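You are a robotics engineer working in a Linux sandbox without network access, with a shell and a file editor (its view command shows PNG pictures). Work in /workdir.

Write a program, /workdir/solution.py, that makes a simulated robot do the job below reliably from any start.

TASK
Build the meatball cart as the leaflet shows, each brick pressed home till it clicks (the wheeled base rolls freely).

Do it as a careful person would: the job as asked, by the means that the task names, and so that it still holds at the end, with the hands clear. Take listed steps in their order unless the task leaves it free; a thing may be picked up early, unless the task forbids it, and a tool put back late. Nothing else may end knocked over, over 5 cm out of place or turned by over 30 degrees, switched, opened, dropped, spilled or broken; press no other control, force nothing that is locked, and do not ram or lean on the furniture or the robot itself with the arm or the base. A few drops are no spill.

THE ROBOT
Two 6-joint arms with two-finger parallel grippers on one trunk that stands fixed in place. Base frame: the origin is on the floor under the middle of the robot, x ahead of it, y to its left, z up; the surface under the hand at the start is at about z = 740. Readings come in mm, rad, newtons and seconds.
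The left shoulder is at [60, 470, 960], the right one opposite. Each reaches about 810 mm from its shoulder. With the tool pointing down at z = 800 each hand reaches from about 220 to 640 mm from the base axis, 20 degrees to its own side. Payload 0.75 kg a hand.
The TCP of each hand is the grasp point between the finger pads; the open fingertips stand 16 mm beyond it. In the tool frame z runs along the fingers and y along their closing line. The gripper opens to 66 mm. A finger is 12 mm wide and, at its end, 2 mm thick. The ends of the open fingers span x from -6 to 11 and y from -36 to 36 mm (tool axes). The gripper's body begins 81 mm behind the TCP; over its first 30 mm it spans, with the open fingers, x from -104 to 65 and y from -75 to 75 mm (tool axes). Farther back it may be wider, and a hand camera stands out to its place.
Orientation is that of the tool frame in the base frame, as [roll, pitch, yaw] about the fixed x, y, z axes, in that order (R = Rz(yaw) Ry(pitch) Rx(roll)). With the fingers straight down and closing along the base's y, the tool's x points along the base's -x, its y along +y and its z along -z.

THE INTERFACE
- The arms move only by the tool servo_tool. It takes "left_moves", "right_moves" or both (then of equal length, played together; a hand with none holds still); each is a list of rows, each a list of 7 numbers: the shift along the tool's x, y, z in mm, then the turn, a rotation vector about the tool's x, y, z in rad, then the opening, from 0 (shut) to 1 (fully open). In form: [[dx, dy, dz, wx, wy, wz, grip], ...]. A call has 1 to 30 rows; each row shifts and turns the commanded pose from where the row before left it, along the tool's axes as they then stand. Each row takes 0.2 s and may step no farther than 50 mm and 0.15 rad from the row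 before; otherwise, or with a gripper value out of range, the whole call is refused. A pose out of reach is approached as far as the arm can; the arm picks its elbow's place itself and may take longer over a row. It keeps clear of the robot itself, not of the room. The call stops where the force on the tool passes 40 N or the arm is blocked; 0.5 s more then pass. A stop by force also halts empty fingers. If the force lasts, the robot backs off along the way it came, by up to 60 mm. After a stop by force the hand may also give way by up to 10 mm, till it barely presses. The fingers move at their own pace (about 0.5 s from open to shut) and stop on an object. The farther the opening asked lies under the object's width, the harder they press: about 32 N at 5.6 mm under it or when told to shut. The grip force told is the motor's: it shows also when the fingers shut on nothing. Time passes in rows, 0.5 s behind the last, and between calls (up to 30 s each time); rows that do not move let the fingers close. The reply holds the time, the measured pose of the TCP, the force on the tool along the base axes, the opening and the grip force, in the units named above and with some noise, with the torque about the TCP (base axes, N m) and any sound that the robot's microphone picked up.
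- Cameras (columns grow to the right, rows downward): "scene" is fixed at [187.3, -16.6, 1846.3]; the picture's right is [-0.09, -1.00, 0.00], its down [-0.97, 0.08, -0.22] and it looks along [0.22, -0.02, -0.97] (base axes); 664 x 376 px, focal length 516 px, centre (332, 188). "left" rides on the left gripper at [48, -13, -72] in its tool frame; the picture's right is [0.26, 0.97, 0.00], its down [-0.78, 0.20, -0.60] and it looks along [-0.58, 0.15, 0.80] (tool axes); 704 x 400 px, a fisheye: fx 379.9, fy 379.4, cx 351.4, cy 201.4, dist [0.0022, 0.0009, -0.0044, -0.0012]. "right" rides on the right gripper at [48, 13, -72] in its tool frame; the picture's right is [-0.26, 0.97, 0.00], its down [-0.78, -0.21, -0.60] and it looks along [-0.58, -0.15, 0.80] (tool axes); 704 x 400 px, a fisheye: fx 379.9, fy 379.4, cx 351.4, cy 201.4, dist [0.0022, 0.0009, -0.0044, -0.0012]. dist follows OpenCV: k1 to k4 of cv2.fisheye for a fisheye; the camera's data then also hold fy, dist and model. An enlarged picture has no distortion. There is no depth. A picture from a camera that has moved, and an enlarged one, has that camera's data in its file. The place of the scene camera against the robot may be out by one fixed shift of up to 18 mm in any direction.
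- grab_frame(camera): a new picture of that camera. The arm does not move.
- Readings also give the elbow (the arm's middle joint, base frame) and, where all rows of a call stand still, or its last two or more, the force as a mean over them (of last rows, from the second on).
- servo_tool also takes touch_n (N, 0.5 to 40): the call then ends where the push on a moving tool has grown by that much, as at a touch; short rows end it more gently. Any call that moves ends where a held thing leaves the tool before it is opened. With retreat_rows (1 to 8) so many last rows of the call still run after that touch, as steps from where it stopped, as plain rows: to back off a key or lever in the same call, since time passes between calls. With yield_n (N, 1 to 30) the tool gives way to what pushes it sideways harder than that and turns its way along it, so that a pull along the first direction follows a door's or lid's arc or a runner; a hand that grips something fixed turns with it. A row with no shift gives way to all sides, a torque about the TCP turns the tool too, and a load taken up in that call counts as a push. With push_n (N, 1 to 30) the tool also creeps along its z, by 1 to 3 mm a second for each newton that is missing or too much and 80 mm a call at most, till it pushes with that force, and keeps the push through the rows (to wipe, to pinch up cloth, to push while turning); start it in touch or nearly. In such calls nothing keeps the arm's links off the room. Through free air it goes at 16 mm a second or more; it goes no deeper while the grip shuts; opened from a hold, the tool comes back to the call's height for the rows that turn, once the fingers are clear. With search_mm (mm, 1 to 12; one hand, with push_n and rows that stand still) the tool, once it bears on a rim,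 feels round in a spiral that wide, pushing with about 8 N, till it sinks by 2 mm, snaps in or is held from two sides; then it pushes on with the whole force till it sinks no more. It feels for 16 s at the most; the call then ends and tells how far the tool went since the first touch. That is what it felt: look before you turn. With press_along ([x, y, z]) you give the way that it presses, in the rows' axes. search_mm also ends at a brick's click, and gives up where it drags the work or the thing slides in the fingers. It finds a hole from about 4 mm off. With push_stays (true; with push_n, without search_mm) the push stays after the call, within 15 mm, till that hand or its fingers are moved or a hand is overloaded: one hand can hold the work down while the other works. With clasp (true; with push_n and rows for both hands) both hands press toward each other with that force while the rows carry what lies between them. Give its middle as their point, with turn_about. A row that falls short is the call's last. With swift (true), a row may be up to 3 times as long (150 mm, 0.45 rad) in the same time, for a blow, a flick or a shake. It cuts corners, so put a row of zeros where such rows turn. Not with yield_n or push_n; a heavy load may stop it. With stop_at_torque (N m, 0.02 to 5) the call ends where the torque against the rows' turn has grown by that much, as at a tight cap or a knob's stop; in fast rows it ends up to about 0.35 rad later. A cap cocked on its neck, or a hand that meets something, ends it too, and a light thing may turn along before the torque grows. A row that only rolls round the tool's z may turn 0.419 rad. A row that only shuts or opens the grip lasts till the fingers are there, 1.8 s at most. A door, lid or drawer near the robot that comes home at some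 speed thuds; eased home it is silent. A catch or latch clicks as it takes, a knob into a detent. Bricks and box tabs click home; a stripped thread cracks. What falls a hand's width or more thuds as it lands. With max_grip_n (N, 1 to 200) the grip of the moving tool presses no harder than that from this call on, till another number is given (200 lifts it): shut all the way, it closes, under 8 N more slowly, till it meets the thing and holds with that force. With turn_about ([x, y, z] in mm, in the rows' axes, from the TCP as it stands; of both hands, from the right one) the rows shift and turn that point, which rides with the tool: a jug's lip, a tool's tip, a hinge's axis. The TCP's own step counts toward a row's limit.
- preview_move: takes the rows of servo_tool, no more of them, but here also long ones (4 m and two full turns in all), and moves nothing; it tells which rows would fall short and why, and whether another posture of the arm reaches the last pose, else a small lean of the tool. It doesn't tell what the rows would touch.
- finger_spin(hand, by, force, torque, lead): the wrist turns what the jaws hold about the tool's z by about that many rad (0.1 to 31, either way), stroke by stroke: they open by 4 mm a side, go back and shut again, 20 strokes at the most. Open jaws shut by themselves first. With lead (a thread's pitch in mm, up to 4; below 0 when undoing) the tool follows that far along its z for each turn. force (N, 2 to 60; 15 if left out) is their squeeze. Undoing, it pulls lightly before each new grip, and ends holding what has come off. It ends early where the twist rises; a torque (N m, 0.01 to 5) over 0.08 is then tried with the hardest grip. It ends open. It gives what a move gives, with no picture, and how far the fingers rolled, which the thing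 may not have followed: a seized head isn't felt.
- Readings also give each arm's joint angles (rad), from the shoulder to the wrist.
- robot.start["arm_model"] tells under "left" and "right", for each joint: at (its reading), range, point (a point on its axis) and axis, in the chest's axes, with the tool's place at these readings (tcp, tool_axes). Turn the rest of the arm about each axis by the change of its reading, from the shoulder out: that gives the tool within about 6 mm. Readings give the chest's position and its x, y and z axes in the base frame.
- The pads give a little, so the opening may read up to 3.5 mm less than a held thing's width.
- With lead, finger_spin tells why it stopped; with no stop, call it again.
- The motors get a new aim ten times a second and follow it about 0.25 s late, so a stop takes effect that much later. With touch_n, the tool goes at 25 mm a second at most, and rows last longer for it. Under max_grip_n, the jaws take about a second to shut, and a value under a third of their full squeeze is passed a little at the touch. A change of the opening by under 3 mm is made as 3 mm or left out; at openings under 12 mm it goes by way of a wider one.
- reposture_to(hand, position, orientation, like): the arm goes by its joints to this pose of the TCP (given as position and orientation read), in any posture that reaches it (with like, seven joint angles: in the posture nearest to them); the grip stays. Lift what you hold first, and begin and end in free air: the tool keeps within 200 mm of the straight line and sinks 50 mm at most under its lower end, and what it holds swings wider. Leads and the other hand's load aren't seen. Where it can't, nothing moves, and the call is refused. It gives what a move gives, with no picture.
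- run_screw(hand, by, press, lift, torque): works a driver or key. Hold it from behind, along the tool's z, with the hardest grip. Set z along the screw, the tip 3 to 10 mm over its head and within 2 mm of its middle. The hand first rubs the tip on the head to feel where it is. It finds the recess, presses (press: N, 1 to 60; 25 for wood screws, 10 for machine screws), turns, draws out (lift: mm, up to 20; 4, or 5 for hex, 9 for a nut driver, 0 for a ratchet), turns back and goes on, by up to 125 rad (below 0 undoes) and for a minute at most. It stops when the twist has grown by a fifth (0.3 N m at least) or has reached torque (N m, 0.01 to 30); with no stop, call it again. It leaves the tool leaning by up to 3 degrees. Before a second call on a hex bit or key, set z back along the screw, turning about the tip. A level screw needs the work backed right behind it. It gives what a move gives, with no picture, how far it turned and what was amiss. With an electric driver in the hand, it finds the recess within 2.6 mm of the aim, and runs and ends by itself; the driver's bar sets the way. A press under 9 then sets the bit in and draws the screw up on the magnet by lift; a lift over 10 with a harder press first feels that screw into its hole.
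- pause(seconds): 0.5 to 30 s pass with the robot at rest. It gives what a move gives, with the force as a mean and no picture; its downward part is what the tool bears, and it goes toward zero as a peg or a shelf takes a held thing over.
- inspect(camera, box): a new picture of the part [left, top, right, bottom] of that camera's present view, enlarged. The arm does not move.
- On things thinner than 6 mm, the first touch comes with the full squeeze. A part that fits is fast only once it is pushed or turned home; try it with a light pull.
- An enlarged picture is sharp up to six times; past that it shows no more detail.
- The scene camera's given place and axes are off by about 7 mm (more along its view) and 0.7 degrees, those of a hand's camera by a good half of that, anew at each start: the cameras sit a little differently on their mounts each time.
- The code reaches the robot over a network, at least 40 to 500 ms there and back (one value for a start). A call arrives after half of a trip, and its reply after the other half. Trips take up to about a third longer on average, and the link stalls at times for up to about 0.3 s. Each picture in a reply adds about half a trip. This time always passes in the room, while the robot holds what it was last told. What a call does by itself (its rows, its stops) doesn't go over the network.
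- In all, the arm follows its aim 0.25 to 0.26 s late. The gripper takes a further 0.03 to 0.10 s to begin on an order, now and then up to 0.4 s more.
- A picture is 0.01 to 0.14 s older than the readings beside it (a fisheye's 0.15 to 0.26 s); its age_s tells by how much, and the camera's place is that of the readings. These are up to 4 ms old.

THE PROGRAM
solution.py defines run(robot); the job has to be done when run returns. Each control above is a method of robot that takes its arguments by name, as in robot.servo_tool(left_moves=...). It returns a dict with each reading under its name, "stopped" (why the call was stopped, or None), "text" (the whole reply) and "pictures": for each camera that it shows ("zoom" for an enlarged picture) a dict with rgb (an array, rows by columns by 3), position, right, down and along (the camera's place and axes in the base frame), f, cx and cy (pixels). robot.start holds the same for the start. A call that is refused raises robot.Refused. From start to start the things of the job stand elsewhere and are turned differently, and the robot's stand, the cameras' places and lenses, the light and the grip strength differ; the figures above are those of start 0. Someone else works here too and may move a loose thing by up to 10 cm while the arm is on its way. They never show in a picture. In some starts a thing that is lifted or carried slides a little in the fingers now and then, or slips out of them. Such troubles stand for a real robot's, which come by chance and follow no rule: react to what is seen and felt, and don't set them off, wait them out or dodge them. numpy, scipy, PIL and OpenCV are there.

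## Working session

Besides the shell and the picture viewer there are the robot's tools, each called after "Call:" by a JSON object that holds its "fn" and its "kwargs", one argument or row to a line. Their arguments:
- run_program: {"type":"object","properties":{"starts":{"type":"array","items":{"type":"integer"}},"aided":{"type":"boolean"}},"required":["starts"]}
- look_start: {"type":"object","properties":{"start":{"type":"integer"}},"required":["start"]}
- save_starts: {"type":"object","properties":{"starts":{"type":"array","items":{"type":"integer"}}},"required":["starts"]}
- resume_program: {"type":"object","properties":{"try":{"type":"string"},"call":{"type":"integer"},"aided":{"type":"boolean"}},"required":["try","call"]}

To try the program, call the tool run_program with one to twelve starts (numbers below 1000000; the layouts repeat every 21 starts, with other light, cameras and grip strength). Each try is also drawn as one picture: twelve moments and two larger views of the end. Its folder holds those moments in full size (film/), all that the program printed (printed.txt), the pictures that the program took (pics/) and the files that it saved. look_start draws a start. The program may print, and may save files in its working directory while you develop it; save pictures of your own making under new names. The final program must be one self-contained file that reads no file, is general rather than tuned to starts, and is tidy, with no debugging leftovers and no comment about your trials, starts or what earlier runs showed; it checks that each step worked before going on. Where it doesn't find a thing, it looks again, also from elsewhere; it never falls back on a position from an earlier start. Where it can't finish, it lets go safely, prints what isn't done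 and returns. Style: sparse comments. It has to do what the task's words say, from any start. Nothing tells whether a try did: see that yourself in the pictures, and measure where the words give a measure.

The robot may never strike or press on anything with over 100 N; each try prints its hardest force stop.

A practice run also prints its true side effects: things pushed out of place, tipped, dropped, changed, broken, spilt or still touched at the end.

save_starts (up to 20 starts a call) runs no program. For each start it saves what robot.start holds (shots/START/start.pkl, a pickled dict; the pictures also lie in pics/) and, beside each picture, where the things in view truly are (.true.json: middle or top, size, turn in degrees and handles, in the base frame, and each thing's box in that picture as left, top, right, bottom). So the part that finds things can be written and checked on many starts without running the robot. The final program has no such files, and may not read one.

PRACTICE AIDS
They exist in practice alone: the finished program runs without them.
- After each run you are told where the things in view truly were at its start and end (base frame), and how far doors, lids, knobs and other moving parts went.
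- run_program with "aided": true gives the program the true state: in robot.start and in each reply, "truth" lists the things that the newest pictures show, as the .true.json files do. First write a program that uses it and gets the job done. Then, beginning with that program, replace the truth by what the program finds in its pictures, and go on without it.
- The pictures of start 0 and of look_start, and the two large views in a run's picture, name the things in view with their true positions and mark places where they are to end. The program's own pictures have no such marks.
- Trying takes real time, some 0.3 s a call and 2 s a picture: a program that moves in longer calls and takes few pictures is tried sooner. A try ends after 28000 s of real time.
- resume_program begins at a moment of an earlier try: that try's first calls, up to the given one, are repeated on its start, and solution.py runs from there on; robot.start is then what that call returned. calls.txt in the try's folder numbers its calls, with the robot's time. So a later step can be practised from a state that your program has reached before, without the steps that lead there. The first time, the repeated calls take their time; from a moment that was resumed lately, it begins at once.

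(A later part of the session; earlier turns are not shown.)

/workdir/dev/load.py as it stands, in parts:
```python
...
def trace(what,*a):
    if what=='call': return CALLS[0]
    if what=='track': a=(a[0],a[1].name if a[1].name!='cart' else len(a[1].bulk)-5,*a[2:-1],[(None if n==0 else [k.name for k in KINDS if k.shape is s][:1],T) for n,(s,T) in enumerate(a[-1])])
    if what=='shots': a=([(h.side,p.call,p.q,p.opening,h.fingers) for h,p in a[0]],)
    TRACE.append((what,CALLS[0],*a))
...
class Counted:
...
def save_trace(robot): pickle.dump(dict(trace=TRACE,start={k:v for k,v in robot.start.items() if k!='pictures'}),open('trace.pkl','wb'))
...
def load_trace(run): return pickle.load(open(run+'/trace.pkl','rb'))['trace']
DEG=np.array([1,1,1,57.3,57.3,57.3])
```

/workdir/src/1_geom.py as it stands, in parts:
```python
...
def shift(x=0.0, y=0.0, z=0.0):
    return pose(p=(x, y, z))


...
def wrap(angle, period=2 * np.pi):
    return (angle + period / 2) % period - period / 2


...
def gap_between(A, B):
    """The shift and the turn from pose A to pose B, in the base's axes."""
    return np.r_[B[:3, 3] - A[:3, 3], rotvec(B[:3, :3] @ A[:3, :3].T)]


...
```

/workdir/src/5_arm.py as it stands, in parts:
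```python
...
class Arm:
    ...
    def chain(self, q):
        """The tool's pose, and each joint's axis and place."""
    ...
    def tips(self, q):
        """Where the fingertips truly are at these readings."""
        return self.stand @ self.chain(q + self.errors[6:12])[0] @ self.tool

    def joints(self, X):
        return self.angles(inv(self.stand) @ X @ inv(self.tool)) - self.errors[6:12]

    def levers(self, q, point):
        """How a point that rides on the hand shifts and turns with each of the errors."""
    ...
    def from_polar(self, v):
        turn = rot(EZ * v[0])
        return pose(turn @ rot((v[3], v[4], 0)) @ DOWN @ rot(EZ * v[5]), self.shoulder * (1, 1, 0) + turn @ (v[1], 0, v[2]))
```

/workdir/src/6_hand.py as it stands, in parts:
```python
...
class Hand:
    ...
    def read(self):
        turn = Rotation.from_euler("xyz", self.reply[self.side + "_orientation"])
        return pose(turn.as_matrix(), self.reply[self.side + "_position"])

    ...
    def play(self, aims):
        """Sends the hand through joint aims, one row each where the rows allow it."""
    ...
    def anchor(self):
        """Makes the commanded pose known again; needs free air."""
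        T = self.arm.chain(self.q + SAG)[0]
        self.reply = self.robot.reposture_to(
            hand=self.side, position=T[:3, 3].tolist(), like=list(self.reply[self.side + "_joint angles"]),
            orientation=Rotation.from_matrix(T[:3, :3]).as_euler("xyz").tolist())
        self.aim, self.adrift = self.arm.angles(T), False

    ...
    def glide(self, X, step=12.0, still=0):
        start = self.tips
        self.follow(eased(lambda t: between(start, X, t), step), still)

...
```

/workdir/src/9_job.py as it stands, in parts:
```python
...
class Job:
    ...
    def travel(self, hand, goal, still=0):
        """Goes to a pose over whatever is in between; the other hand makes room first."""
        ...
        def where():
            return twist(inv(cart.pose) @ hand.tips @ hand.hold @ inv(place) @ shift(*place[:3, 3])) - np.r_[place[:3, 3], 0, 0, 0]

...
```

```bash
cd /workdir; cat > dev/steps.py <<'E'
import sys
exec(open('/workdir/dev/load.py').read())
np.set_printoptions(precision=1,floatmode='fixed',sign=' ')
TR=load_trace(glob.glob(f'/workdir/runs/{sys.argv[1]}*')[0]);a,b=int(sys.argv[2]),int(sys.argv[3]);p=None
f=lambda v:' '.join(f'{x:5.1f}' for x in v)
for t in TR:
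    if t[0]=='step':
        if a<=t[1]<=b and p: print(t[1],'daim',f((t[3]-p[3])*1e3),'|dq',f((t[4]-p[4])*1e3),'|lead',f((t[3]-t[4])*1e3),'|d',f((t[5]-p[5])[:3,3]))
        p=t
    if t[0]=='crept' and a<=t[1]<=b: print('crept',t[3],t[4]*DEG,t[5])
E
python3 dev/steps.py 013_start2 39 67; python3 dev/steps.py 013_start2 91 116
```

```text
39 daim  -1.5  22.5  12.0   8.5 -41.9  -1.2 |dq   0.4  19.9  13.3   9.2 -41.8   1.9 |lead  -2.0  -9.1   1.5  -1.5  -3.5   4.2 |d  -0.1  -0.1 -14.0
41 daim  -1.6   6.1  -0.0  -2.0  -4.8  -0.6 |dq  -1.4   5.7  -0.1   0.1  -5.7   0.4 |lead  -2.2  -8.7   1.5  -3.6  -2.6   3.2 |d   0.6  -0.3  -3.3
42 daim  -0.6   0.1   0.6  -1.6  -1.6  -0.8 |dq  -1.5  -1.2   3.5   0.1  -2.2  -0.6 |lead  -1.3  -7.4  -1.3  -5.2  -2.0   3.0 |d   0.3  -0.9  -0.3
43 daim   1.3   0.3  -9.0  -1.4  -1.7  -0.6 |dq  -0.5   1.1   1.0  -3.8  -2.6  -1.1 |lead   0.5  -8.2 -11.4  -2.8  -1.2   3.5 |d   0.7  -0.7  -0.9
44 daim   1.1  -8.7  -5.0   2.3  -0.4   0.2 |dq  -0.1   2.8  -9.0   2.4   4.0  -0.8 |lead   1.7 -19.7  -7.4  -3.0  -5.7   4.6 |d   0.8   1.4   1.0
45 daim   0.8  -4.6   5.3  -0.5   0.0   0.4 |dq   0.4  -0.2   0.0  -0.9  -1.7   0.8 |lead   2.0 -24.1  -2.1  -2.5  -4.0   4.1 |d   0.2   0.3   0.1
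46 daim   0.6  -2.9   3.6  -0.1   6.9   0.1 |dq   0.0   0.7   8.7   0.5  -4.0  -0.5 |lead   2.6 -27.7  -7.2  -3.1   6.9   4.7 |d  -1.6  -1.5  -2.8
47 daim   0.5  -3.2  -0.3  -0.3   2.5   0.3 |dq   2.1  -0.6   0.4  -4.1   4.0   5.8 |lead   1.1 -30.3  -8.0   0.7   5.4  -0.7 |d  -0.9  -0.4   0.2
48 daim  -1.2  -2.3  -7.2   1.3  -4.4  -1.9 |dq  -0.0  -0.6  -3.0   3.4   5.7  -1.2 |lead  -0.1 -31.9 -12.2  -1.4  -4.7  -1.4 |d  -0.6   0.4   1.2
49 daim  -1.0  -1.0  -5.2  -0.5  -3.3  -1.6 |dq   0.7  -0.4  -8.4  -2.9  -3.5   2.1 |lead  -1.8 -32.5  -9.0   1.0  -4.5  -5.1 |d   2.7   2.4   2.6
50 daim  -0.9  -0.2   7.1   0.8   0.1  -2.3 |dq   0.2  -0.8   8.9   0.2 -12.5  -0.1 |lead  -3.0 -31.9 -10.8   1.5   8.2  -7.4 |d  -0.2   0.1  -2.0
51 daim  -1.1  -2.0   6.2   0.6   5.1  -2.3 |dq  -1.8  -0.2  -0.2   3.4  11.5 -12.2 |lead  -2.2 -33.7  -4.4  -1.2   1.8   2.5 |d  -1.5  -1.9   0.1
52 daim  -0.5  -0.6  -0.1   0.1  -3.2   2.9 |dq   0.1  -1.3  10.2  -1.4 -11.8   6.4 |lead  -2.9 -33.0 -14.6   0.3  10.4  -1.0 |d  -0.2  -0.6  -2.1
53 daim  -0.3  -2.1  -5.6   0.2   2.0   0.1 |dq  -0.3  -1.2   0.8  -0.6   4.0  -1.1 |lead  -2.8 -33.9 -21.0   1.1   8.4   0.3 |d  -0.4  -0.8   0.4
54 daim  -0.0  -1.0  -4.2   0.7  -0.6   0.7 |dq   0.0  -0.2 -11.4   4.8   7.2  -0.5 |lead  -2.9 -34.6 -13.9  -3.0   0.7   1.4 |d   0.9   2.3   3.3
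55 daim  -0.4  13.1   5.7  -1.8  -2.6   0.4 |dq  -0.7  -0.7   2.2  -2.1  -8.2  -1.8 |lead  -2.6 -20.8 -10.4  -2.7   6.2   3.7 |d   1.4   0.3  -0.2
56 daim   0.1   6.9   5.0  -0.5   3.9   1.5 |dq  -1.3   1.2   0.4   0.7   6.9   0.3 |lead  -1.2 -15.0  -5.8  -3.9   3.2   4.8 |d  -0.9  -1.7  -0.8
57 daim   1.8   4.6  -7.3  -0.8  -3.6   1.2 |dq   0.6   1.4  -2.9  -3.9  -1.4   2.2 |lead  -0.0 -11.9 -10.2  -0.8   1.0   3.7 |d   1.0   0.4  -0.0
58 daim   1.2  -0.4   4.7   1.7   0.1   0.6 |dq  -0.1  -0.2   0.7  -0.1  -0.6   2.9 |lead   1.3 -12.1  -6.3   1.0   1.7   1.4 |d   0.0  -0.1  -0.1
59 daim   1.0  -6.8   2.9   0.8   0.2  -0.8 |dq  -0.0  -1.0   2.3   0.4   1.9  -0.2 |lead   2.4 -17.8  -5.6   1.4   0.1   0.9 |d  -0.7  -0.6  -0.1
60 daim   1.0   0.2  -7.4   0.5  -2.3  -0.7 |dq   1.2   0.6  -1.9   2.9  -0.1   0.1 |lead   2.2 -18.2 -11.2  -1.0  -2.1   0.1 |d  -0.5   1.2   0.2
61 daim   0.0   0.0   0.3  -1.7  -0.9  -1.0 |dq   0.6  -0.3   0.1  -1.5  -0.4   1.2 |lead   1.6 -18.0 -11.0  -1.2  -2.6  -2.1 |d   0.0   0.1   0.1
62 daim  -1.3   0.1   0.3  -0.5  -0.6  -1.4 |dq  -0.0   0.4  -1.1  -0.0   0.7   0.0 |lead   0.3 -18.3  -9.6  -1.7  -4.0  -3.6 |d   0.1   0.1   0.1
crept 22 [ 0.2 -0.2 -0.2  0.0 -0.1  0.1] 0.2999999999999998
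63 daim  -0.5  27.7  14.5  -0.2 -19.6  -4.7 |dq  -0.1  15.4  10.6   3.6 -27.1  -7.5 |lead  -0.0  -6.0  -5.7  -5.4   3.5  -0.8 |d  -0.9  -0.1 -11.3
64 daim  -0.6 -10.8  -7.9  -1.5   5.0   1.6 |dq   0.4  -0.0  -3.1  -5.6   8.8   0.9 |lead  -1.0 -16.8 -10.5  -1.3  -0.3  -0.0 |d   0.0  -1.2   0.8
65 daim  -0.5  -0.7  -6.4   1.3  -1.5   1.8 |dq  -0.1  -1.2  -4.3   1.6  -3.0   1.4 |lead  -1.4 -16.3 -12.6  -1.6   1.2   0.4 |d   1.5   1.8   1.9
66 daim  -0.5   0.2   6.0   0.3   0.7   1.0 |dq   0.1  -0.1   1.5   2.2  -4.3  -2.8 |lead  -1.9 -15.9  -8.0  -3.5   6.2   4.2 |d  -0.0   0.7  -0.3
67 daim  -0.8  -0.3   4.4  -0.5   4.4   2.1 |dq  -0.9   0.2   1.0   1.1   8.2   0.5 |lead  -1.8 -16.4  -4.6  -5.2   2.4   5.7 |d  -1.3  -1.7  -0.4
crept 4 [ 0.8  0.2 -0.0  0.0 -0.3 -0.2] 0.9
91 daim  -2.6 -27.7  23.2  -3.3 -29.7 -23.2 |dq   0.7  -0.3  11.6  -0.7 -22.8 -20.3 |lead  -7.1 -33.5  12.9  -3.7 -11.2  -3.5 |d   0.7   0.6  -5.6
93 daim  -4.4  14.9   3.2  -2.8  -4.4   0.5 |dq  -2.8  -1.2  11.0  -2.2 -15.8   1.1 |lead  -8.7 -17.4   5.1  -4.3   0.2  -4.1 |d  -0.7  -1.7  -2.1
94 daim  -2.3   6.8   0.2  -1.6   3.4   0.1 |dq  -2.9  -0.1   6.4  -0.6  -4.3  -4.7 |lead  -8.1 -10.5  -1.0  -5.2   7.9   0.7 |d  -1.6  -1.3  -1.6
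95 daim  -0.6   3.2 -11.1  -0.4   1.4   2.3 |dq  -1.3   0.0  -1.4  -1.2   9.5   1.4 |lead  -7.5  -7.4 -10.7  -4.5  -0.2   1.6 |d  -1.6  -0.6   0.3
96 daim   3.9   2.9  -8.3   0.1  -5.0   1.7 |dq  -1.1   5.1  -9.2  -4.4  -0.4   1.3 |lead  -2.4  -9.5  -9.8  -0.0  -4.8   2.1 |d   2.5  -1.7  -0.1
97 daim   3.0  -9.4   7.9   3.6  -0.3   1.6 |dq   0.0  -1.6   1.5   3.9  -3.0  -0.0 |lead   0.6 -17.3  -3.4  -0.3  -2.0   3.8 |d   0.5   0.7   0.4
98 daim   1.5  -0.4   5.2   0.3   4.3   1.1 |dq   1.5   0.4   2.3  -1.9  -1.2   2.5 |lead   0.6 -18.1  -0.6   1.9   3.6   2.4 |d  -0.6   0.5  -0.8
99 daim   0.8  -5.9   0.0   1.4   2.3   0.3 |dq  -0.2   1.0  -2.0  -0.3   7.3  -0.0 |lead   1.6 -25.0   1.5   3.5  -1.5   2.7 |d  -1.0  -0.0   0.0
100 daim   0.6  -2.9 -10.0   1.0  -3.8   0.3 |dq  -0.6  -1.7   3.0   4.7  -6.2  -1.2 |lead   2.9 -26.2 -11.5  -0.2   0.9   4.2 |d   0.6   0.5   0.1
101 daim   0.7  -2.2  -5.1  -1.3   0.1   0.2 |dq   1.8   0.7  -9.4  -1.2   5.3   1.6 |lead   1.7 -29.0  -7.2  -0.4  -4.2   2.7 |d   2.4   0.3   2.1
102 daim  -1.4   0.4   9.1  -1.0  -0.5  -0.3 |dq   0.8   0.2   0.9  -1.4  -3.6   1.5 |lead  -0.6 -28.8   1.0   0.0  -1.1   0.9 |d   0.4   0.1  -0.3
103 daim  -0.9  -0.1   6.0  -0.6   4.3  -0.8 |dq  -0.9  -0.8   4.7   1.5  -1.3  -1.7 |lead  -0.6 -28.1   2.4  -2.1   4.5   1.8 |d  -1.3   0.0  -0.8
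104 daim  -0.5  -0.1   3.2  -1.1   1.7  -0.3 |dq   0.5  -0.6   3.9  -1.2  -0.5   1.1 |lead  -1.6 -27.5   1.6  -1.9   6.7   0.4 |d  -1.2   0.2  -0.7
105 daim  -0.6  -0.0 -10.3  -0.6   0.1  -0.6 |dq   0.8  -0.6   1.0  -2.9   6.1   3.3 |lead  -2.9 -27.0  -9.7   0.4   0.6  -3.5 |d  -1.6   0.0   0.0
106 daim  -0.7  10.0  -7.5   0.4  -5.6  -1.7 |dq  -0.8  -0.3  -2.2   0.9  -2.6  -1.2 |lead  -2.8 -16.7 -14.9  -0.2  -2.4  -4.0 |d   1.4  -0.4   0.7
107 daim  -0.3   6.0  -3.6   0.1  -2.8  -1.3 |dq   0.0   1.4  -9.6  -1.7   0.3  -1.0 |lead  -3.1 -12.2  -8.9   1.6  -5.5  -4.2 |d   3.2  -0.8   1.8
108 daim  -0.2   4.0  10.9   1.8   0.4  -0.6 |dq   0.0   1.8  -0.2   0.9  -3.4  -2.5 |lead  -3.4  -9.9   2.1   2.5  -1.7  -2.3 |d   0.5   0.1  -0.8
109 daim  -0.5  -8.9   7.1   1.3   5.7   0.5 |dq  -0.9   0.3  10.7   2.0  -0.8  -2.1 |lead  -2.9 -19.1  -1.5   1.8   4.8   0.3 |d  -3.9   0.5  -2.8
110 daim  -0.1  -6.3  -9.0   0.3   0.5   1.2 |dq   0.0  -1.9   0.8  -0.5   2.0   2.3 |lead  -3.1 -23.5 -11.4   2.6   3.4  -0.9 |d  -0.4  -0.0   0.7
111 daim   0.0  -0.4  -5.8   0.2  -4.4   0.1 |dq  -0.7   1.8  -9.9   3.8   5.1  -2.5 |lead  -2.4 -25.7  -7.2  -1.0  -6.1   1.8 |d   2.3   0.0   1.7
112 daim   0.1  -0.2   8.7  -1.3  -1.0   0.8 |dq   0.0  -1.8   3.1  -0.1  -6.7   0.0 |lead  -2.4 -24.2  -1.6  -2.2  -0.5   2.5 |d   0.6  -0.1   0.1
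113 daim   0.0   0.0   6.2  -1.3   4.4   0.8 |dq  -1.4   0.9   0.6   1.0   2.0   0.1 |lead  -1.0 -25.1   4.0  -4.4   1.9   3.2 |d  -0.9  -0.4  -0.6
114 daim   1.8  -2.6   3.2  -1.7   0.4   0.5 |dq  -0.1   0.7   3.0   0.2   1.7  -0.3 |lead   1.0 -28.3   4.2  -6.4   0.5   4.0 |d  -1.6   0.2  -1.1
crept 22 [-1.1  0.3 -0.5 -0.2  0.1  0.1] 0.3
115 daim   0.0   4.2   2.5   0.0   0.0   0.0 |dq  -0.2  -0.3   5.7   1.1  -1.9  -0.9 |lead   1.2 -23.9   1.0  -7.5   2.3   4.9 |d  -1.7   0.3  -1.3
116 daim   0.0   4.2   2.5   0.0   0.0   0.0 |dq   3.6  -0.4   1.7  -8.4   0.2   8.0 |lead  -2.4 -19.3   1.8   0.9   2.1  -3.1 |d  -0.6   0.2  -0.3
```

```bash
cd /workdir; python3 - <<'E'
exec(open('/workdir/dev/load.py').read())
TR=load_trace('runs/013_start2')
R={t[1]:t[3] for t in TR if t[0]=='reply'};S={t[1]:t for t in TR if t[0]=='step'}
f=lambda v:' '.join(f'{x:5.0f}' for x in v)
m=lambda c:np.array(R[c]['right_joint angles'])[[0,1,3,4,5,6]]*[-1,1,1,1,1,-1]
for c in list(range(41,56)):
    print(c,R[c]['time'],'aim',f((S[c][3]-S[41][3])*1e3),'| raw',f((m(c)-m(41))*1e3),'| mine',f((S[c][4]-S[41][4])*1e3),R[c]['right_contact_force'])
print(R[52])
E
sed -n 50,53p runs/013_start2/calls.txt | cut -c1-300
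```

```text
41 73.5 aim     0     0     0     0     0     0 | raw     0     0     0     0     0     0 | mine     0     0     0     0     0     0 [2.1, 2.7, 3.6]
42 74.3 aim    -1     0     1    -2    -2    -1 | raw     0     0     0     0     0     0 | mine    -2    -1     3     0    -2    -1 [0.8, 0.6, 4.7]
43 75.0 aim     1     0    -8    -3    -3    -1 | raw     0     2     0    -3    -2     0 | mine    -2    -0     5    -4    -5    -2 [-11.8, -11.8, 2.2]
44 75.8 aim     2    -8   -13    -1    -4    -1 | raw     2     3    -7    -2    -2     0 | mine    -2     3    -4    -1    -1    -3 [-7.6, -7.7, -0.3]
45 76.6 aim     3   -13    -8    -1    -4    -1 | raw     0     3    -7    -2    -2     0 | mine    -2     2    -4    -2    -2    -2 [7.2, 7.2, -0.3]
46 77.3 aim     3   -16    -5    -1     3    -1 | raw     0     3     3    -2    -5     0 | mine    -2     3     4    -2    -6    -2 [9.5, 9.0, -3.6]
47 78.1 aim     4   -19    -5    -2     6    -0 | raw    -2     3     3    -7    -2    -5 | mine     0     3     5    -6    -2     4 [6.7, 6.7, -4.2]
48 78.9 aim     3   -21   -12    -0     1    -2 | raw    -2     2     0    -3     4    -5 | mine     0     2     2    -2     3     2 [-0.3, 0.1, -3.0]
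49 79.6 aim     2   -22   -17    -1    -2    -4 | raw    -2     2    -9    -3     0    -5 | mine     1     1    -7    -5    -0     4 [1.6, 1.6, -3.8]
50 80.4 aim     1   -23   -10    -0    -2    -6 | raw    -2     2    -2    -3   -10    -5 | mine     1     1     2    -5   -13     4 [14.0, 13.5, -5.0]
51 81.2 aim    -0   -25    -4     1     3    -9 | raw     0     2     0    -2    -2     7 | mine    -0     0     2    -2    -1    -8 [7.3, 6.3, -4.9]
52 81.9 aim    -1   -25    -4     1     0    -6 | raw     0     2     7    -3   -10     0 | mine    -0    -1    12    -3   -13    -1 [15.3, 15.1, -5.2]
53 82.7 aim    -1   -27   -10     1     2    -6 | raw     0     0     7    -3    -5     0 | mine    -1    -2    13    -4    -9    -3 [0.2, -0.8, -6.6]
54 83.5 aim    -1   -28   -14     2     1    -5 | raw     0     0    -4     2     0     3 | mine    -1    -2     1     1    -2    -3 [-0.8, -0.1, -5.8]
55 84.2 aim    -2   -15    -8    -0    -1    -4 | raw     0     0    -2     0    -7     3 | mine    -1    -3     4    -1   -10    -5 [10.2, 10.5, -1.4]
{'stopped': None, 'time': 81.9, 'left_position': [517.2, 426.2, 1061.9], 'left_orientation': [3.142, -0.302, 3.042], 'left_contact_force': [-1.3, -0.1, -0.2], 'left_wrist_torque': [-0.02, -0.01, 0.0], 'left_opening': 66.0, 'left_grip_force': 0.0, 'left_joint angles': [0.096, 0.677, 0.0, 0.569, -0.002, 2.199, -0.003], 'left_elbow': [293.0, 448.1, 1156.8], 'right_position': [442.3, -75.0, 788.8], 'right_orientation': [3.135, -0.04, 1.909], 'right_contact_force': [15.3, 15.1, -5.2], 'right_wrist_torque': [-0.11, 0.26, -0.01], 'right_opening': 66.0, 'right_grip_force': 0.1, 'right_joint angles': [0.789, 0.88, 0.0, 1.093, 0.037, 1.147, 2.007], 'right_elbow': [249.1, -279.0, 1105.9], "right joints allow a turn about the tool's z of": [1.047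, -5.061], 'chest position': [-0.1, -0.0, 960.0], 'chest axes': [[1.0, 0.0, 0.0], [0.0, 1.0, 0.0], [0.0, 0.0, 1.0]]}
50 80.4 s servo_tool
51 81.2 s servo_tool
52 81.9 s servo_tool
53 82.7 s servo_tool
```

```bash
cd /workdir; cat > dev/t23.py <<'E'
import sys
exec(open('/workdir/dev/load.py').read())
run=glob.glob(f'runs/{sys.argv[1]}*')[0];D=pickle.load(open(run+'/trace.pkl','rb'));TR=D['trace'];side=sys.argv[2]
arm=Arm(D['start']['arm_model'][side],np.array(D['start']['chest position']))
R={t[1]:t[3] for t in TR if t[0]=='reply'};S={t[1]:t for t in TR if t[0]=='step' and t[2]==side}
f=lambda v:' '.join(f'{x:5.1f}' for x in v)
def raw(c): return np.array(R[c][side+'_joint angles'])[[0,1,3,4,5,6]]*[-1,1,1,1,1,-1]
off=np.mean([wrap(S[c][4]-raw(c)) for c in S],0);print(off, np.std([wrap(S[c][4]-raw(c)) for c in S],0)*1e3)
def tau(c):
    T,ax,pl=arm.chain(S[c][4]);J=np.c_[np.cross(ax,T[:3,3]-pl)/1000,ax]
    return -J@np.r_[R[c][side+'_contact_force'],R[c][side+'_wrist_torque']]
cs=[c for c in S if int(sys.argv[3])<=c<=int(sys.argv[4])]
L=np.array([wrap(S[c][3]-raw(c)-off) for c in cs])*1e3;Tq=np.array([tau(c) for c in cs])
for j in range(6):
    k,b=np.polyfit(L[:,j],Tq[:,j],1);print(j,'k',round(k*1e3,1),'zero',round(-b/k,1),'resid mrad',round(np.std(Tq[:,j]-k*L[:,j]-b)/k,2),'corr',np.corrcoef(L[:,j],Tq[:,j])[0,1].round(2))
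if len(sys.argv)>5:
  for c,l,t in zip(cs,L,Tq): print(c,'lead',f(l),'| tau',f(t*[10,1,1,10,10,10]),'| q',f((raw(c)-raw(cs[0]))*1e3))
E
python3 dev/t23.py 013_start2 right 41 62 v;python3 dev/t23.py 013_start2 right 93 114
```

```text
[ 0.58  0.2  -0.2  -0.   -0.    0.43] [ 950.76    0.83    1.4     1.      1.51 2049.9 ]
0 k -4.6 zero 1012.3 resid mrad -47.61 corr -0.05
1 k 87.1 zero -18.3 resid mrad 15.04 corr 0.53
2 k 149.7 zero -12.7 resid mrad 15.67 corr 0.25
3 k 10.2 zero -5.9 resid mrad 9.36 corr 0.2
4 k 306.8 zero -0.4 resid mrad 3.76 corr 0.73
5 k 3.0 zero -2701.8 resid mrad 11.82 corr 0.33
41 lead 994.2  -7.7  -1.9  -3.3  -0.9 -2696.1 | tau  -2.3   2.3   1.8   0.1   4.4   0.2 | q   0.0   0.0   0.0   0.0   0.0   0.0
42 lead 993.6  -7.6  -1.2  -4.8  -2.5 -2696.9 | tau   0.6   2.5   1.4   0.7  -0.4   0.2 | q   0.0   0.0   0.0   0.0   0.0   0.0
43 lead 994.9  -9.4 -10.2  -3.3  -2.2 -2697.5 | tau  -0.9  -1.4  -4.4  -0.6 -31.1  -0.3 | q   0.0   2.0   0.0  -3.0  -2.0   0.0
44 lead 994.0 -19.1  -8.3  -2.0  -2.7 -2697.3 | tau  -1.0  -1.9  -3.3   1.4 -20.3   0.6 | q   2.0   3.0  -7.0  -2.0  -2.0   0.0
45 lead 996.8 -23.7  -2.9  -2.5  -2.7 -2696.9 | tau   0.3   1.2   2.8   0.8  17.0   0.4 | q   0.0   3.0  -7.0  -2.0  -2.0   0.0
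46 lead 997.4 -26.5  -9.4  -2.6   7.3 -2696.8 | tau   3.2   0.3   3.2   0.2  26.3  -0.2 | q   0.0   3.0   3.0  -2.0  -5.0   0.0
47 lead 999.9 -29.8  -9.7   2.1   6.8 -2691.5 | tau   0.6  -0.4   2.1  -0.7  21.5   0.3 | q  -2.0   3.0   3.0  -7.0  -2.0  -5.0
48 lead 998.7 -31.1 -14.0  -0.6  -3.6 -2693.4 | tau  -2.0  -1.8  -1.0   0.5  -1.7   0.4 | q  -2.0   2.0   0.0  -3.0   4.0  -5.0
49 lead 997.7 -32.1 -10.2  -1.1  -2.9 -2695.0 | tau   0.6  -1.9  -0.6  -0.6   2.2  -0.5 | q  -2.0   2.0  -9.0  -3.0   0.0  -5.0
50 lead 996.8 -32.3 -10.1  -0.3   7.2 -2697.4 | tau   4.0   0.2   4.4  -0.1  35.7  -0.3 | q  -2.0   2.0  -2.0  -3.0 -10.0  -5.0
51 lead 993.8 -34.2  -5.8  -0.7   4.3 -2711.6 | tau   5.1  -0.8   1.9   1.9  21.7  -0.2 | q   0.0   2.0   0.0  -2.0  -2.0   7.0
52 lead 993.3 -34.8 -12.9   0.5   9.2 -2701.7 | tau   2.8   0.6   5.1  -0.8  40.1  -0.2 | q   0.0   2.0   7.0  -3.0 -10.0   0.0
53 lead 993.0 -34.9 -18.5   0.7   6.2 -2701.6 | tau   4.2  -3.4  -1.7   0.6   1.7  -0.3 | q   0.0   0.0   7.0  -3.0  -5.0   0.0
54 lead 993.0 -35.8 -11.7  -3.6   0.6 -2704.0 | tau  -2.9  -3.1  -1.7   0.5   0.1   0.2 | q   0.0   0.0  -4.0   2.0   0.0   3.0
55 lead 992.6 -22.7  -8.1  -3.4   5.0 -2703.5 | tau   0.1   1.4   3.9  -1.4  26.4  -0.1 | q   0.0   0.0  -2.0   0.0  -7.0   3.0
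56 lead 990.7 -15.8  -5.0  -3.9   3.9 -2701.1 | tau   0.2   0.5   0.2   0.3   1.5   0.2 | q   2.0   0.0   0.0   0.0  -2.0   2.0
57 lead 992.5 -11.2 -12.3  -1.6   3.2 -2699.9 | tau   2.1   0.9   0.8  -0.6   2.1  -0.5 | q   2.0   0.0   0.0  -3.0  -5.0   2.0
58 lead 993.7 -11.5  -7.6   2.1   3.4 -2695.3 | tau   1.8   0.5   0.0   1.9  -1.5   0.5 | q   2.0   0.0   0.0  -5.0  -5.0  -2.0
59 lead 994.8 -18.3  -4.7   0.9   0.6 -2696.1 | tau  -1.9  -0.8  -0.7   0.9  -0.7   0.3 | q   2.0   0.0   0.0  -3.0  -2.0  -2.0
60 lead 997.8 -18.1 -12.1   0.4  -1.7 -2696.8 | tau   1.3  -0.4  -0.3   2.3  -2.9   0.9 | q   0.0   0.0   0.0  -2.0  -2.0  -2.0
61 lead 997.8 -18.1 -11.9  -1.3  -1.6 -2697.8 | tau  -1.4  -1.6  -2.2   1.1 -12.6   0.5 | q   0.0   0.0   0.0  -2.0  -3.0  -2.0
62 lead 996.5 -18.0 -11.5  -1.8  -2.2 -2699.2 | tau   2.6  -0.7  -0.0   1.5   1.4   0.2 | q   0.0   0.0   0.0  -2.0  -3.0  -2.0
[ 0.58  0.2  -0.2  -0.   -0.    0.43] [ 950.76    0.83    1.4     1.      1.51 2049.9 ]
0 k 34.0 zero -860.3 resid mrad 9.1 corr 0.29
1 k 93.6 zero -19.8 resid mrad 13.65 corr 0.46
2 k 455.5 zero -4.0 resid mrad 1.96 corr 0.94
3 k 23.6 zero -1.4 resid mrad 5.28 corr 0.47
4 k 255.4 zero -0.4 resid mrad 4.78 corr 0.61
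5 k -0.5 zero 2014.9 resid mrad -92.36 corr -0.04
```

```bash
cd /workdir; cp solution.py dev/sol_full.py; cat > solution.py <<'E'
exec(open('/workdir/dev/load.py').read())
def run(robot):
    try: main(Counted(robot))
    finally: save_trace(robot)
def main(robot):
    J=Job(robot);h=J.hands[1];h.grip=40;h.anchor()
    X=h.arm.from_polar([0.1,430,830,0,0,0.4]);J.travel(h,shift(z=40)@X);h.glide(X,8)
    def tag(s): trace('tag',s)
    tag('still')
    for i in range(6): h.play([h.aim])
    for j,n,d in ((2,16,1.5),(4,12,1.5),(0,10,.8)):
        for s,m in ((-1,n),(1,n+6)):
            tag(f'ramp{j} {s}')
            for i in range(m): h.play([h.aim+np.eye(6)[j]*d*s*1e-3])
    er=np.array([np.cos(.1),np.sin(.1),0]);et=np.cross(EZ,er)
    def aimat(dr,dt=0,dz=0): return h.arm.joints(shift(*(er*dr+et*dt+EZ*dz))@X)+SAG
    for name,back,prof in (('A',np.array([10,-25,-25,15,25,15]),[1,1,.7,.45,.25,.1,0]),('B',np.array([10,-25,25,15,-25,15]),[1,1,.85,.7,.55,.4,.3,.2,.1,.05,0]),('C',np.array([8,-22,-18,10,16,10]),[1,1,-.85,-.85,.7,.7,-.55,-.55,.4,.4,-.25,-.25,.1,0])):
        tag('cycle'+name)
        for dr in (0,0,0,0,.4,.8,1.2,1.6,2,2.4,2.8):
            a=aimat(dr,dr);h.play([a+back*1e-3*p for p in prof]);trace('want',dr)
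    trace('X',X)
E
cat > dev/t24.py <<'E'
import sys
exec(open('/workdir/dev/load.py').read())
er=np.array([np.cos(.1),np.sin(.1),0]);et=np.cross(EZ,er);B=np.array([er,et,EZ])
for run in sorted(glob.glob(f'runs/{sys.argv[1]}*')):
  print(run);TR=load_trace(run);X=[t[2] for t in TR if t[0]=='X'][0];G={};cur=None
  R={t[1]:t[3] for t in TR if t[0]=='reply'}
  for t in TR:
    if t[0]=='tag': cur=G.setdefault(t[2],[])
    if t[0]=='step' and cur is not None: cur.append((B@(t[5][:3,3]-X[:3,3]),np.array(R[t[1]]['right_joint angles'])[[0,1,3,4,5,6]]*[-1,1,1,1,1,-1],B@t[6]))
  f=lambda v:' '.join(f'{x:.1f}' for x in v);g=lambda v:' '.join(f'{x:.0f}' for x in v)
  for k,v in G.items():
    P=np.array([a[0] for a in v]);Q=np.array([a[1] for a in v])*1e3;F=np.array([a[2] for a in v])
    if k.startswith('ramp'):
        j=int(k[4]);print(k,'\n   q',g(Q[:,j]-Q[0,j]),'\n   p',f(P[:,int(j==0)]),'\n   F',g(F[:,int(j==0)]))
    else: print(k,'\n   r',f(P[:,0]),'\n   t',f(P[:,1]),'\n   z',f(P[:,2]),'\n   F',g(F[:,0]))
E
```

```text
(no output)
```

Call:
{"fn": "run_program", "kwargs": {
  "starts": [2]
}}

```text
start 2: the program ran to its end; ended at 176 s after 137 calls; force stops 0; side effects: none; picture: runs/014_start2/film.png
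truly, at the start (base frame, mm): dark grey wheeled base middle [443.0, -74.0, 758.0], turned -68.0 degrees; blue two-by-four brick middle [296.0, -195.0, 752.0], turned -151.0 degrees; blue two-by-four brick middle [547.0, 230.0, 752.0], turned 74.0 degrees; white one-by-four brick middle [443.0, 196.0, 752.0], turned 169.0 degrees; light green round brick middle [394.0, -291.0, 752.0], turned 14.0 degrees; yellow three-by-four building plate middle [411.0, -640.0, 745.0], turned -149.0 degrees; yellow three-by-four building plate middle [395.0, 127.0, 745.0], turned 72.0 degrees; grey round brick middle [473.0, -390.0, 752.0], turned -104.0 degrees; black two-by-two building plate middle [576.0, -210.0, 745.0], turned 111.0 degrees; orange two-by-two brick middle [565.0, 4.0, 752.0], turned 146.0 degrees; white round brick middle [326.0, -319.0, 752.0], turned 134.0 degrees; red round brick middle [555.0, 148.0, 752.0], turned 0.0 degrees; brown round brick middle [230.0, 12.0, 752.0], turned -25.0 degrees; white one-by-four window frame middle [292.0, 2.0, 761.0], turned 26.0 degrees; white one-by-four window frame middle [451.0, -200.0, 761.0], turned 120.0 degrees; red two-by-eight building plate middle [579.0, -352.0, 745.0], turned 23.0 degrees
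truly, at the end (base frame, mm): dark grey wheeled base middle [443.0, -74.0, 758.0], turned -68.0 degrees; blue two-by-four brick middle [296.0, -195.0, 752.0], turned -151.0 degrees; blue two-by-four brick middle [547.0, 230.0, 752.0], turned 74.0 degrees; white one-by-four brick middle [443.0, 196.0, 752.0], turned 169.0 degrees; light green round brick middle [394.0, -291.0, 752.0], turned 14.0 degrees; yellow three-by-four building plate middle [411.0, -640.0, 745.0], turned -149.0 degrees; yellow three-by-four building plate middle [395.0, 127.0, 745.0], turned 72.0 degrees; grey round brick middle [473.0, -390.0, 752.0], turned -104.0 degrees; black two-by-two building plate middle [576.0, -210.0, 745.0], turned 111.0 degrees; orange two-by-two brick middle [565.0, 4.0, 752.0], turned 146.0 degrees; white round brick middle [326.0, -319.0, 752.0], turned 134.0 degrees; red round brick middle [555.0, 148.0, 752.0], turned 0.0 degrees; brown round brick middle [230.0, 12.0, 752.0], turned -25.0 degrees; white one-by-four window frame middle [292.0, 2.0, 761.0], turned 26.0 degrees; white one-by-four window frame middle [451.0, -200.0, 761.0], turned 120.0 degrees; red two-by-eight building plate middle [579.0, -352.0, 745.0], turned 23.0 degrees
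```

```bash
cd /workdir; python3 dev/t24.py 014
```

```text
runs/014_start2
still 
   r 1.0 0.8 0.7 0.5 0.4 0.3 
   t -0.1 -0.1 -0.2 -0.4 -0.4 -0.5 
   z -0.1 -0.2 -0.4 -0.3 -0.4 -0.6 
   F 2 1 2 2 1 -0
ramp2 -1 
   q 0 0 -2 -2 -2 -4 -4 -4 -6 -11 -11 -11 -11 -14 -16 -16 
   p 0.2 0.2 -0.7 -0.5 -0.4 0.5 0.6 0.7 1.5 2.3 3.3 3.4 3.5 4.3 4.3 4.5 
   F -1 -4 -11 -10 -11 -1 -2 -7 -9 -10 -0 -4 -8 -10 -3 -8
ramp2 1 
   q 0 0 0 0 0 0 2 3 3 5 7 10 12 12 14 14 19 19 21 23 24 24 
   p 4.6 4.7 5.2 5.7 5.4 5.4 5.2 4.7 4.5 3.7 3.4 1.8 1.7 1.7 0.9 0.8 -0.9 -1.0 -1.9 -2.1 -3.1 -3.2 
   F -5 -3 3 3 -2 3 4 5 6 5 5 3 1 4 6 5 2 4 5 1 2 3
ramp4 -1 
   q 0 0 0 0 0 0 -6 -6 -6 -7 -7 -11 
   p -3.3 -3.4 -3.5 -3.6 -3.6 -3.6 -2.3 -2.3 -2.3 -2.3 -2.2 -1.5 
   F 3 4 3 -4 -4 -3 1 2 2 -5 -4 -2
ramp4 1 
   q 0 -2 4 4 4 4 5 5 5 5 5 5 5 12 14 14 16 16 
   p -1.4 -1.2 -2.0 -2.0 -2.0 -2.1 -2.5 -2.5 -2.6 -2.7 -3.0 -3.2 -3.4 -4.7 -5.2 -5.2 -5.7 -5.7 
   F -1 1 -8 -5 3 1 -2 0 4 5 2 5 5 -3 -0 6 1 1
ramp0 -1 
   q 0 0 0 0 2 2 2 6 6 6 
   p -0.5 -0.6 -0.7 -0.7 -1.3 -1.4 -1.4 -2.7 -2.7 -2.8 
   F 0 -1 1 1 1 -0 0 0 -0 0
ramp0 1 
   q 0 0 0 0 -2 -4 -4 -4 -6 -6 -6 -7 -7 -7 -9 -9 
   p -2.8 -2.8 -2.8 -2.8 -2.4 -2.4 -2.4 -2.4 -1.4 -1.4 -1.4 -0.3 -0.3 -0.2 0.2 0.3 
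   F -0 0 -0 -1 -0 -0 -1 0 0 -1 -1 -0 -0 0 -1 0
cycleA 
   r 3.2 3.1 4.2 4.7 5.1 5.2 5.5 6.8 5.8 6.7 7.8 
   t 1.7 2.2 2.7 2.8 3.2 3.1 2.8 3.0 3.5 4.1 4.1 
   z 5.9 5.7 7.0 7.8 7.8 8.0 7.2 7.2 5.7 7.9 7.6 
   F -5 4 1 1 2 2 -1 2 1 2 3
cycleB 
   r 0.2 1.0 1.6 2.1 2.1 2.6 2.4 3.6 4.1 5.3 5.7 
   t 1.8 1.2 2.0 1.7 2.0 2.2 2.8 2.1 3.4 3.1 3.5 
   z 3.3 3.3 3.8 3.8 3.5 3.4 3.7 3.5 2.9 3.4 2.5 
   F -8 -9 -11 -9 -11 -11 -10 -12 -10 -11 -7
cycleC 
   r 3.1 1.3 3.0 3.7 0.8 4.3 3.8 5.6 3.8 4.2 4.4 
   t -1.2 -1.4 -1.3 1.0 -0.5 0.1 -0.1 1.1 0.8 1.9 1.8 
   z -1.5 -0.4 0.2 0.3 -1.7 -1.4 1.8 1.2 -1.1 -1.4 -1.1 
   F 3 -5 7 -3 -5 -1 -4 -4 -2 -6 -4
```

```bash
cd /workdir; python3 - <<'E'
s=open('solution.py').read()
i=s.index("    tag('still')");j=s.index("    trace('X',X)")
s=s[:i]+'''    e5=np.eye(6)[5]
    for w in (0.012,0.025,0.05):
      for j,n,d in ((0,8,.8),(4,10,1.5)):
        for s,m in ((-1,n),(1,n+4)):
            tag(f'ramp{j} {s} w{w}')
            for i in range(m):
                a=h.aim+np.eye(6)[j]*d*s*1e-3;h.play([a+e5*w,a])
    for s,m in ((-1,16),(1,22)):
        tag(f'ramp2 {s} w.05')
        for i in range(m):
            a=h.aim+np.eye(6)[2]*1.5*s*1e-3;h.play([a+e5*.05,a])
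    er=np.array([np.cos(.1),np.sin(.1),0]);et=np.cross(EZ,er)
    def aimat(dr,dt=0,dz=0): return h.arm.joints(shift(*(er*dr+et*dt+EZ*dz))@X)+SAG
    for name,back,prof in (('B',np.array([10,-25,25,15,-25,15]),[1,1,.8,.6,.4,.2,.1,0]),):
        tag('cycle'+name)
        for dr in (0,0,0,0,0,.4,.8,1.2,1.6,2,2.4,2.8):
            a=aimat(dr,dr);h.play([a+back*1e-3*p for p in prof]+[a+e5*.05,a])
'''+s[j:]
open('solution.py','w').write(s)
E
```

```text
(no output)
```

Call:
{"fn": "run_program", "kwargs": {
  "starts": [2]
}}

```text
start 2: the program ran to its end; ended at 210 s after 186 calls; force stops 0; side effects: none; picture: runs/015_start2/film.png
truly, at the start (base frame, mm): dark grey wheeled base middle [443.0, -74.0, 758.0], turned -68.0 degrees; blue two-by-four brick middle [296.0, -195.0, 752.0], turned -151.0 degrees; blue two-by-four brick middle [547.0, 230.0, 752.0], turned 74.0 degrees; white one-by-four brick middle [443.0, 196.0, 752.0], turned 169.0 degrees; light green round brick middle [394.0, -291.0, 752.0], turned 14.0 degrees; yellow three-by-four building plate middle [411.0, -640.0, 745.0], turned -149.0 degrees; yellow three-by-four building plate middle [395.0, 127.0, 745.0], turned 72.0 degrees; grey round brick middle [473.0, -390.0, 752.0], turned -104.0 degrees; black two-by-two building plate middle [576.0, -210.0, 745.0], turned 111.0 degrees; orange two-by-two brick middle [565.0, 4.0, 752.0], turned 146.0 degrees; white round brick middle [326.0, -319.0, 752.0], turned 134.0 degrees; red round brick middle [555.0, 148.0, 752.0], turned 0.0 degrees; brown round brick middle [230.0, 12.0, 752.0], turned -25.0 degrees; white one-by-four window frame middle [292.0, 2.0, 761.0], turned 26.0 degrees; white one-by-four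 window frame middle [451.0, -200.0, 761.0], turned 120.0 degrees; red two-by-eight building plate middle [579.0, -352.0, 745.0], turned 23.0 degrees
truly, at the end (base frame, mm): dark grey wheeled base middle [443.0, -74.0, 758.0], turned -68.0 degrees; blue two-by-four brick middle [296.0, -195.0, 752.0], turned -151.0 degrees; blue two-by-four brick middle [547.0, 230.0, 752.0], turned 74.0 degrees; white one-by-four brick middle [443.0, 196.0, 752.0], turned 169.0 degrees; light green round brick middle [394.0, -291.0, 752.0], turned 14.0 degrees; yellow three-by-four building plate middle [411.0, -640.0, 745.0], turned -149.0 degrees; yellow three-by-four building plate middle [395.0, 127.0, 745.0], turned 72.0 degrees; grey round brick middle [473.0, -390.0, 752.0], turned -104.0 degrees; black two-by-two building plate middle [576.0, -210.0, 745.0], turned 111.0 degrees; orange two-by-two brick middle [565.0, 4.0, 752.0], turned 146.0 degrees; white round brick middle [326.0, -319.0, 752.0], turned 134.0 degrees; red round brick middle [555.0, 148.0, 752.0], turned 0.0 degrees; brown round brick middle [230.0, 12.0, 752.0], turned -25.0 degrees; white one-by-four window frame middle [292.0, 2.0, 761.0], turned 26.0 degrees; white one-by-four window frame middle [451.0, -200.0, 761.0], turned 120.0 degrees; red two-by-eight building plate middle [579.0, -352.0, 745.0], turned 23.0 degrees
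```

```bash
cd /workdir; python3 dev/t24.py 015
```

```text
runs/015_start2
ramp0 -1 w0.012 
   q 0 0 0 0 2 2 4 6 
   p -0.6 -0.6 -0.7 -0.9 -1.9 -2.4 -1.9 -2.8 
   F -0 1 1 1 1 1 -1 2
ramp0 1 w0.012 
   q 0 0 0 0 -2 -2 -4 -4 -4 -6 -6 -6 
   p -3.3 -3.2 -3.2 -3.1 -3.1 -3.1 -1.7 -1.7 -1.7 -1.3 -0.8 -0.8 
   F -0 -1 -1 -0 -0 -0 0 0 -1 -0 -1 -1
ramp4 -1 w0.012 
   q 0 -3 0 -3 -3 -3 -5 -10 -10 -10 
   p -1.8 -0.8 -1.5 -0.9 -0.9 -0.9 -0.4 0.4 0.4 0.4 
   F -1 6 -5 3 2 -2 -2 2 2 -6
ramp4 1 w0.012 
   q 0 -2 -2 3 3 5 5 5 8 8 8 12 12 17 
   p 0.5 0.5 0.5 -0.0 -0.0 -0.0 -0.0 -0.1 -1.1 -1.1 -1.1 -2.2 -2.3 -3.1 
   F 2 2 2 -6 -3 0 1 0 -3 -1 -2 -0 -1 -6
ramp0 -1 w0.025 
   q 0 0 0 0 0 1 3 3 
   p -0.1 -0.1 -0.2 -0.4 -0.5 -0.9 -1.8 -1.6 
   F -1 1 -0 -0 -1 -1 0 -0
ramp0 1 w0.025 
   q 0 -2 -2 -2 -3 -3 -3 -3 -3 -7 -7 -7 
   p -1.2 -1.9 -1.8 -1.4 -0.9 -0.1 -0.1 -0.6 -0.2 0.9 1.1 1.1 
   F 1 -1 -1 -0 0 -0 -1 -0 -0 0 0 1
ramp4 -1 w0.025 
   q 0 4 -2 -2 -2 -5 -9 -5 -7 -14 
   p -2.0 -2.5 -1.5 -1.5 -1.5 -0.9 -0.3 -0.9 -0.6 0.8 
   F 5 -2 2 2 -2 2 7 2 2 6
ramp4 1 w0.025 
   q 0 7 9 12 12 9 14 14 14 19 19 26 23 23 
   p 0.4 -1.1 -1.2 -2.0 -2.2 -1.1 -2.1 -2.0 -2.1 -3.1 -3.1 -4.6 -4.0 -4.1 
   F 2 -1 -6 -4 -8 2 -2 -2 6 3 2 1 -2 2
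ramp0 -1 w0.05 
   q 0 1 3 3 3 3 5 5 
   p 1.9 2.1 1.6 0.8 -0.0 0.3 0.5 -0.5 
   F -0 1 1 1 -0 -0 0 0
ramp0 1 w0.05 
   q 0 0 0 -4 -4 -4 -4 -4 -4 -4 -5 -5 
   p -0.8 -0.7 -0.3 0.9 1.0 1.0 1.8 1.2 1.4 1.3 1.7 1.7 
   F 0 0 0 0 1 -0 0 -1 -1 -0 -1 -1
ramp4 -1 w0.05 
   q 0 -7 -5 -7 -12 -16 -17 -19 -17 -17 
   p -4.9 -3.8 -4.0 -3.4 -2.5 -1.6 -1.2 -1.0 -1.2 -1.4 
   F 1 2 -1 -6 -1 0 6 6 -0 -6
ramp4 1 w0.05 
   q 0 3 5 1 7 8 15 7 14 14 19 15 21 17 
   p -1.3 -2.1 -2.6 -1.7 -2.7 -3.3 -4.5 -2.8 -4.3 -4.4 -5.2 -4.9 -5.5 -5.4 
   F -2 -1 -6 -0 -2 2 -3 1 -3 1 3 5 6 0
ramp2 -1 w.05 
   q 0 0 -2 -2 -5 -7 -7 -10 -10 -14 -14 -16 -19 -21 -23 -24 
   p -5.5 -5.5 -5.4 -5.3 -5.0 -4.0 -3.8 -2.9 -2.8 -1.9 -1.8 -0.7 0.2 1.3 1.5 2.3 
   F 2 -2 -3 -3 -7 -3 -3 -2 -6 -3 -3 -6 -7 -3 -7 -7
ramp2 1 w.05 
   q 0 0 0 0 5 5 8 12 12 12 12 12 12 12 14 14 19 19 19 22 22 22 
   p 2.5 2.9 1.8 2.1 1.3 -0.0 -1.6 -2.3 -1.2 -2.1 -2.1 -2.0 -2.2 -2.3 -2.9 -3.2 -4.9 -5.0 -5.2 -6.4 -6.7 -6.8 
   F 1 1 -3 4 -1 -5 2 -3 5 -1 1 5 1 5 5 4 1 1 2 6 2 2
cycleB 
   r 0.9 0.4 0.4 0.0 0.4 1.1 1.5 2.8 3.1 2.8 3.7 5.0 
   t -0.6 0.4 0.5 0.1 -1.0 0.4 0.5 0.6 1.3 0.8 1.4 1.7 
   z 3.0 2.8 3.2 2.7 2.7 3.3 3.4 3.6 3.3 2.9 3.8 3.2 
   F -8 -10 -8 -8 -7 -11 -11 -12 -11 -10 -7 -12
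```

```bash
cd /workdir; cat > solution.py <<'E'
exec(open('/workdir/dev/load.py').read())
def run(robot):
    try: main(Counted(robot))
    finally: save_trace(robot)
def main(robot):
    J=Job(robot);h=J.hands[1];h.grip=40;h.anchor();rng=np.random.default_rng(1)
    def dq(m,mode):
        L=h.arm.levers(h.q,h.tips[:3,3])[:,6:12]
        if mode=='cart': return np.linalg.solve(L,m*[1,1,1,.4,.4,.8])
        w=np.array([1,1,.5,25,25,40.]) if mode=='dls' else np.array([1,1,1,60,60,60.]);L=L*w[:,None]
        return np.linalg.solve(L.T@L+np.eye(6)*15**2,L.T@(m*w))
    for trial in range(12):
      for name,mode,gain,grow,fall in (('dls.7','dls',.7,1,0),('cart.7','cart',.7,1,0),('dls1','dls',1.1,1,0),('cartgrow','cart',.7,1.6,0),('fallcart','cart',.7,1,1.3),('falldls','dls2',.7,1,1.3)):
        az=rng.uniform(-.3,.3);X=h.arm.from_polar([az,rng.uniform(360,480),rng.uniform(830,880),0,0,rng.uniform(-1.5,1.5)])
        B=rot(EZ*az).T;J.travel(h,shift(z=30)@X);h.glide(shift(z=8 if fall else 1.5)@X,8,still=1)
        E=[];g=np.ones(2)
        for n in range(9 if fall else 14):
            m=gap_between(h.tips,X);e=B@m[:3];E.append(e)
            if not fall and np.hypot(*e[:2])<.4 and e[2]>-.8: break
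            if n: g=np.where((np.abs(e-E[-2])[:2]<.25)&(np.abs(e[:2])>.3),np.minimum(g*grow,3),1)
            m[:3]=B.T@np.r_[e[:2]*g*gain,-fall if fall else min(e[2],0)*.7];m[3:]*=gain
            h.play([h.aim+dq(m,mode)])
        P=[]
        if not fall:
            for n in range(3):
                m=gap_between(h.tips,X)*.5;m[2]=-1.3;h.play([h.aim+dq(m,'cart')]);P.append(B@gap_between(h.tips,X)[:3])
        trace('trial',name,np.array(E),np.array(P))
E
cat > dev/t25.py <<'E'
import sys
exec(open('/workdir/dev/load.py').read())
rms=lambda a:np.sqrt(np.mean(np.square(a),0))
for run in sorted(glob.glob(f'runs/{sys.argv[1]}*')):
  print(run);T=[t for t in load_trace(run) if t[0]=='trial']
  for name in dict.fromkeys(t[2] for t in T):
    v=[t for t in T if t[2]==name]
    if len(v[0][4]): print(name,'n',[len(t[3])-1 for t in v],'first',rms([t[3][0] for t in v])[:2],'end',rms([t[3][-1] for t in v]),'after r',rms([t[4][:,0] for t in v]),'t',rms([t[4][:,1] for t in v]),'dz',np.mean([t[4][:,2]-t[3][-1][2] for t in v],0))
    else: A=np.array([t[3] for t in v]);print(name,'r',rms(A[:,:,0]),'mean',A[:,4:,0].mean().round(2),'\n    t',rms(A[:,:,1]),'\n    z',A[:,:,2].mean(0),np.diff(A[:,:,2]).std().round(2))
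E
```

```text
(no output)
```

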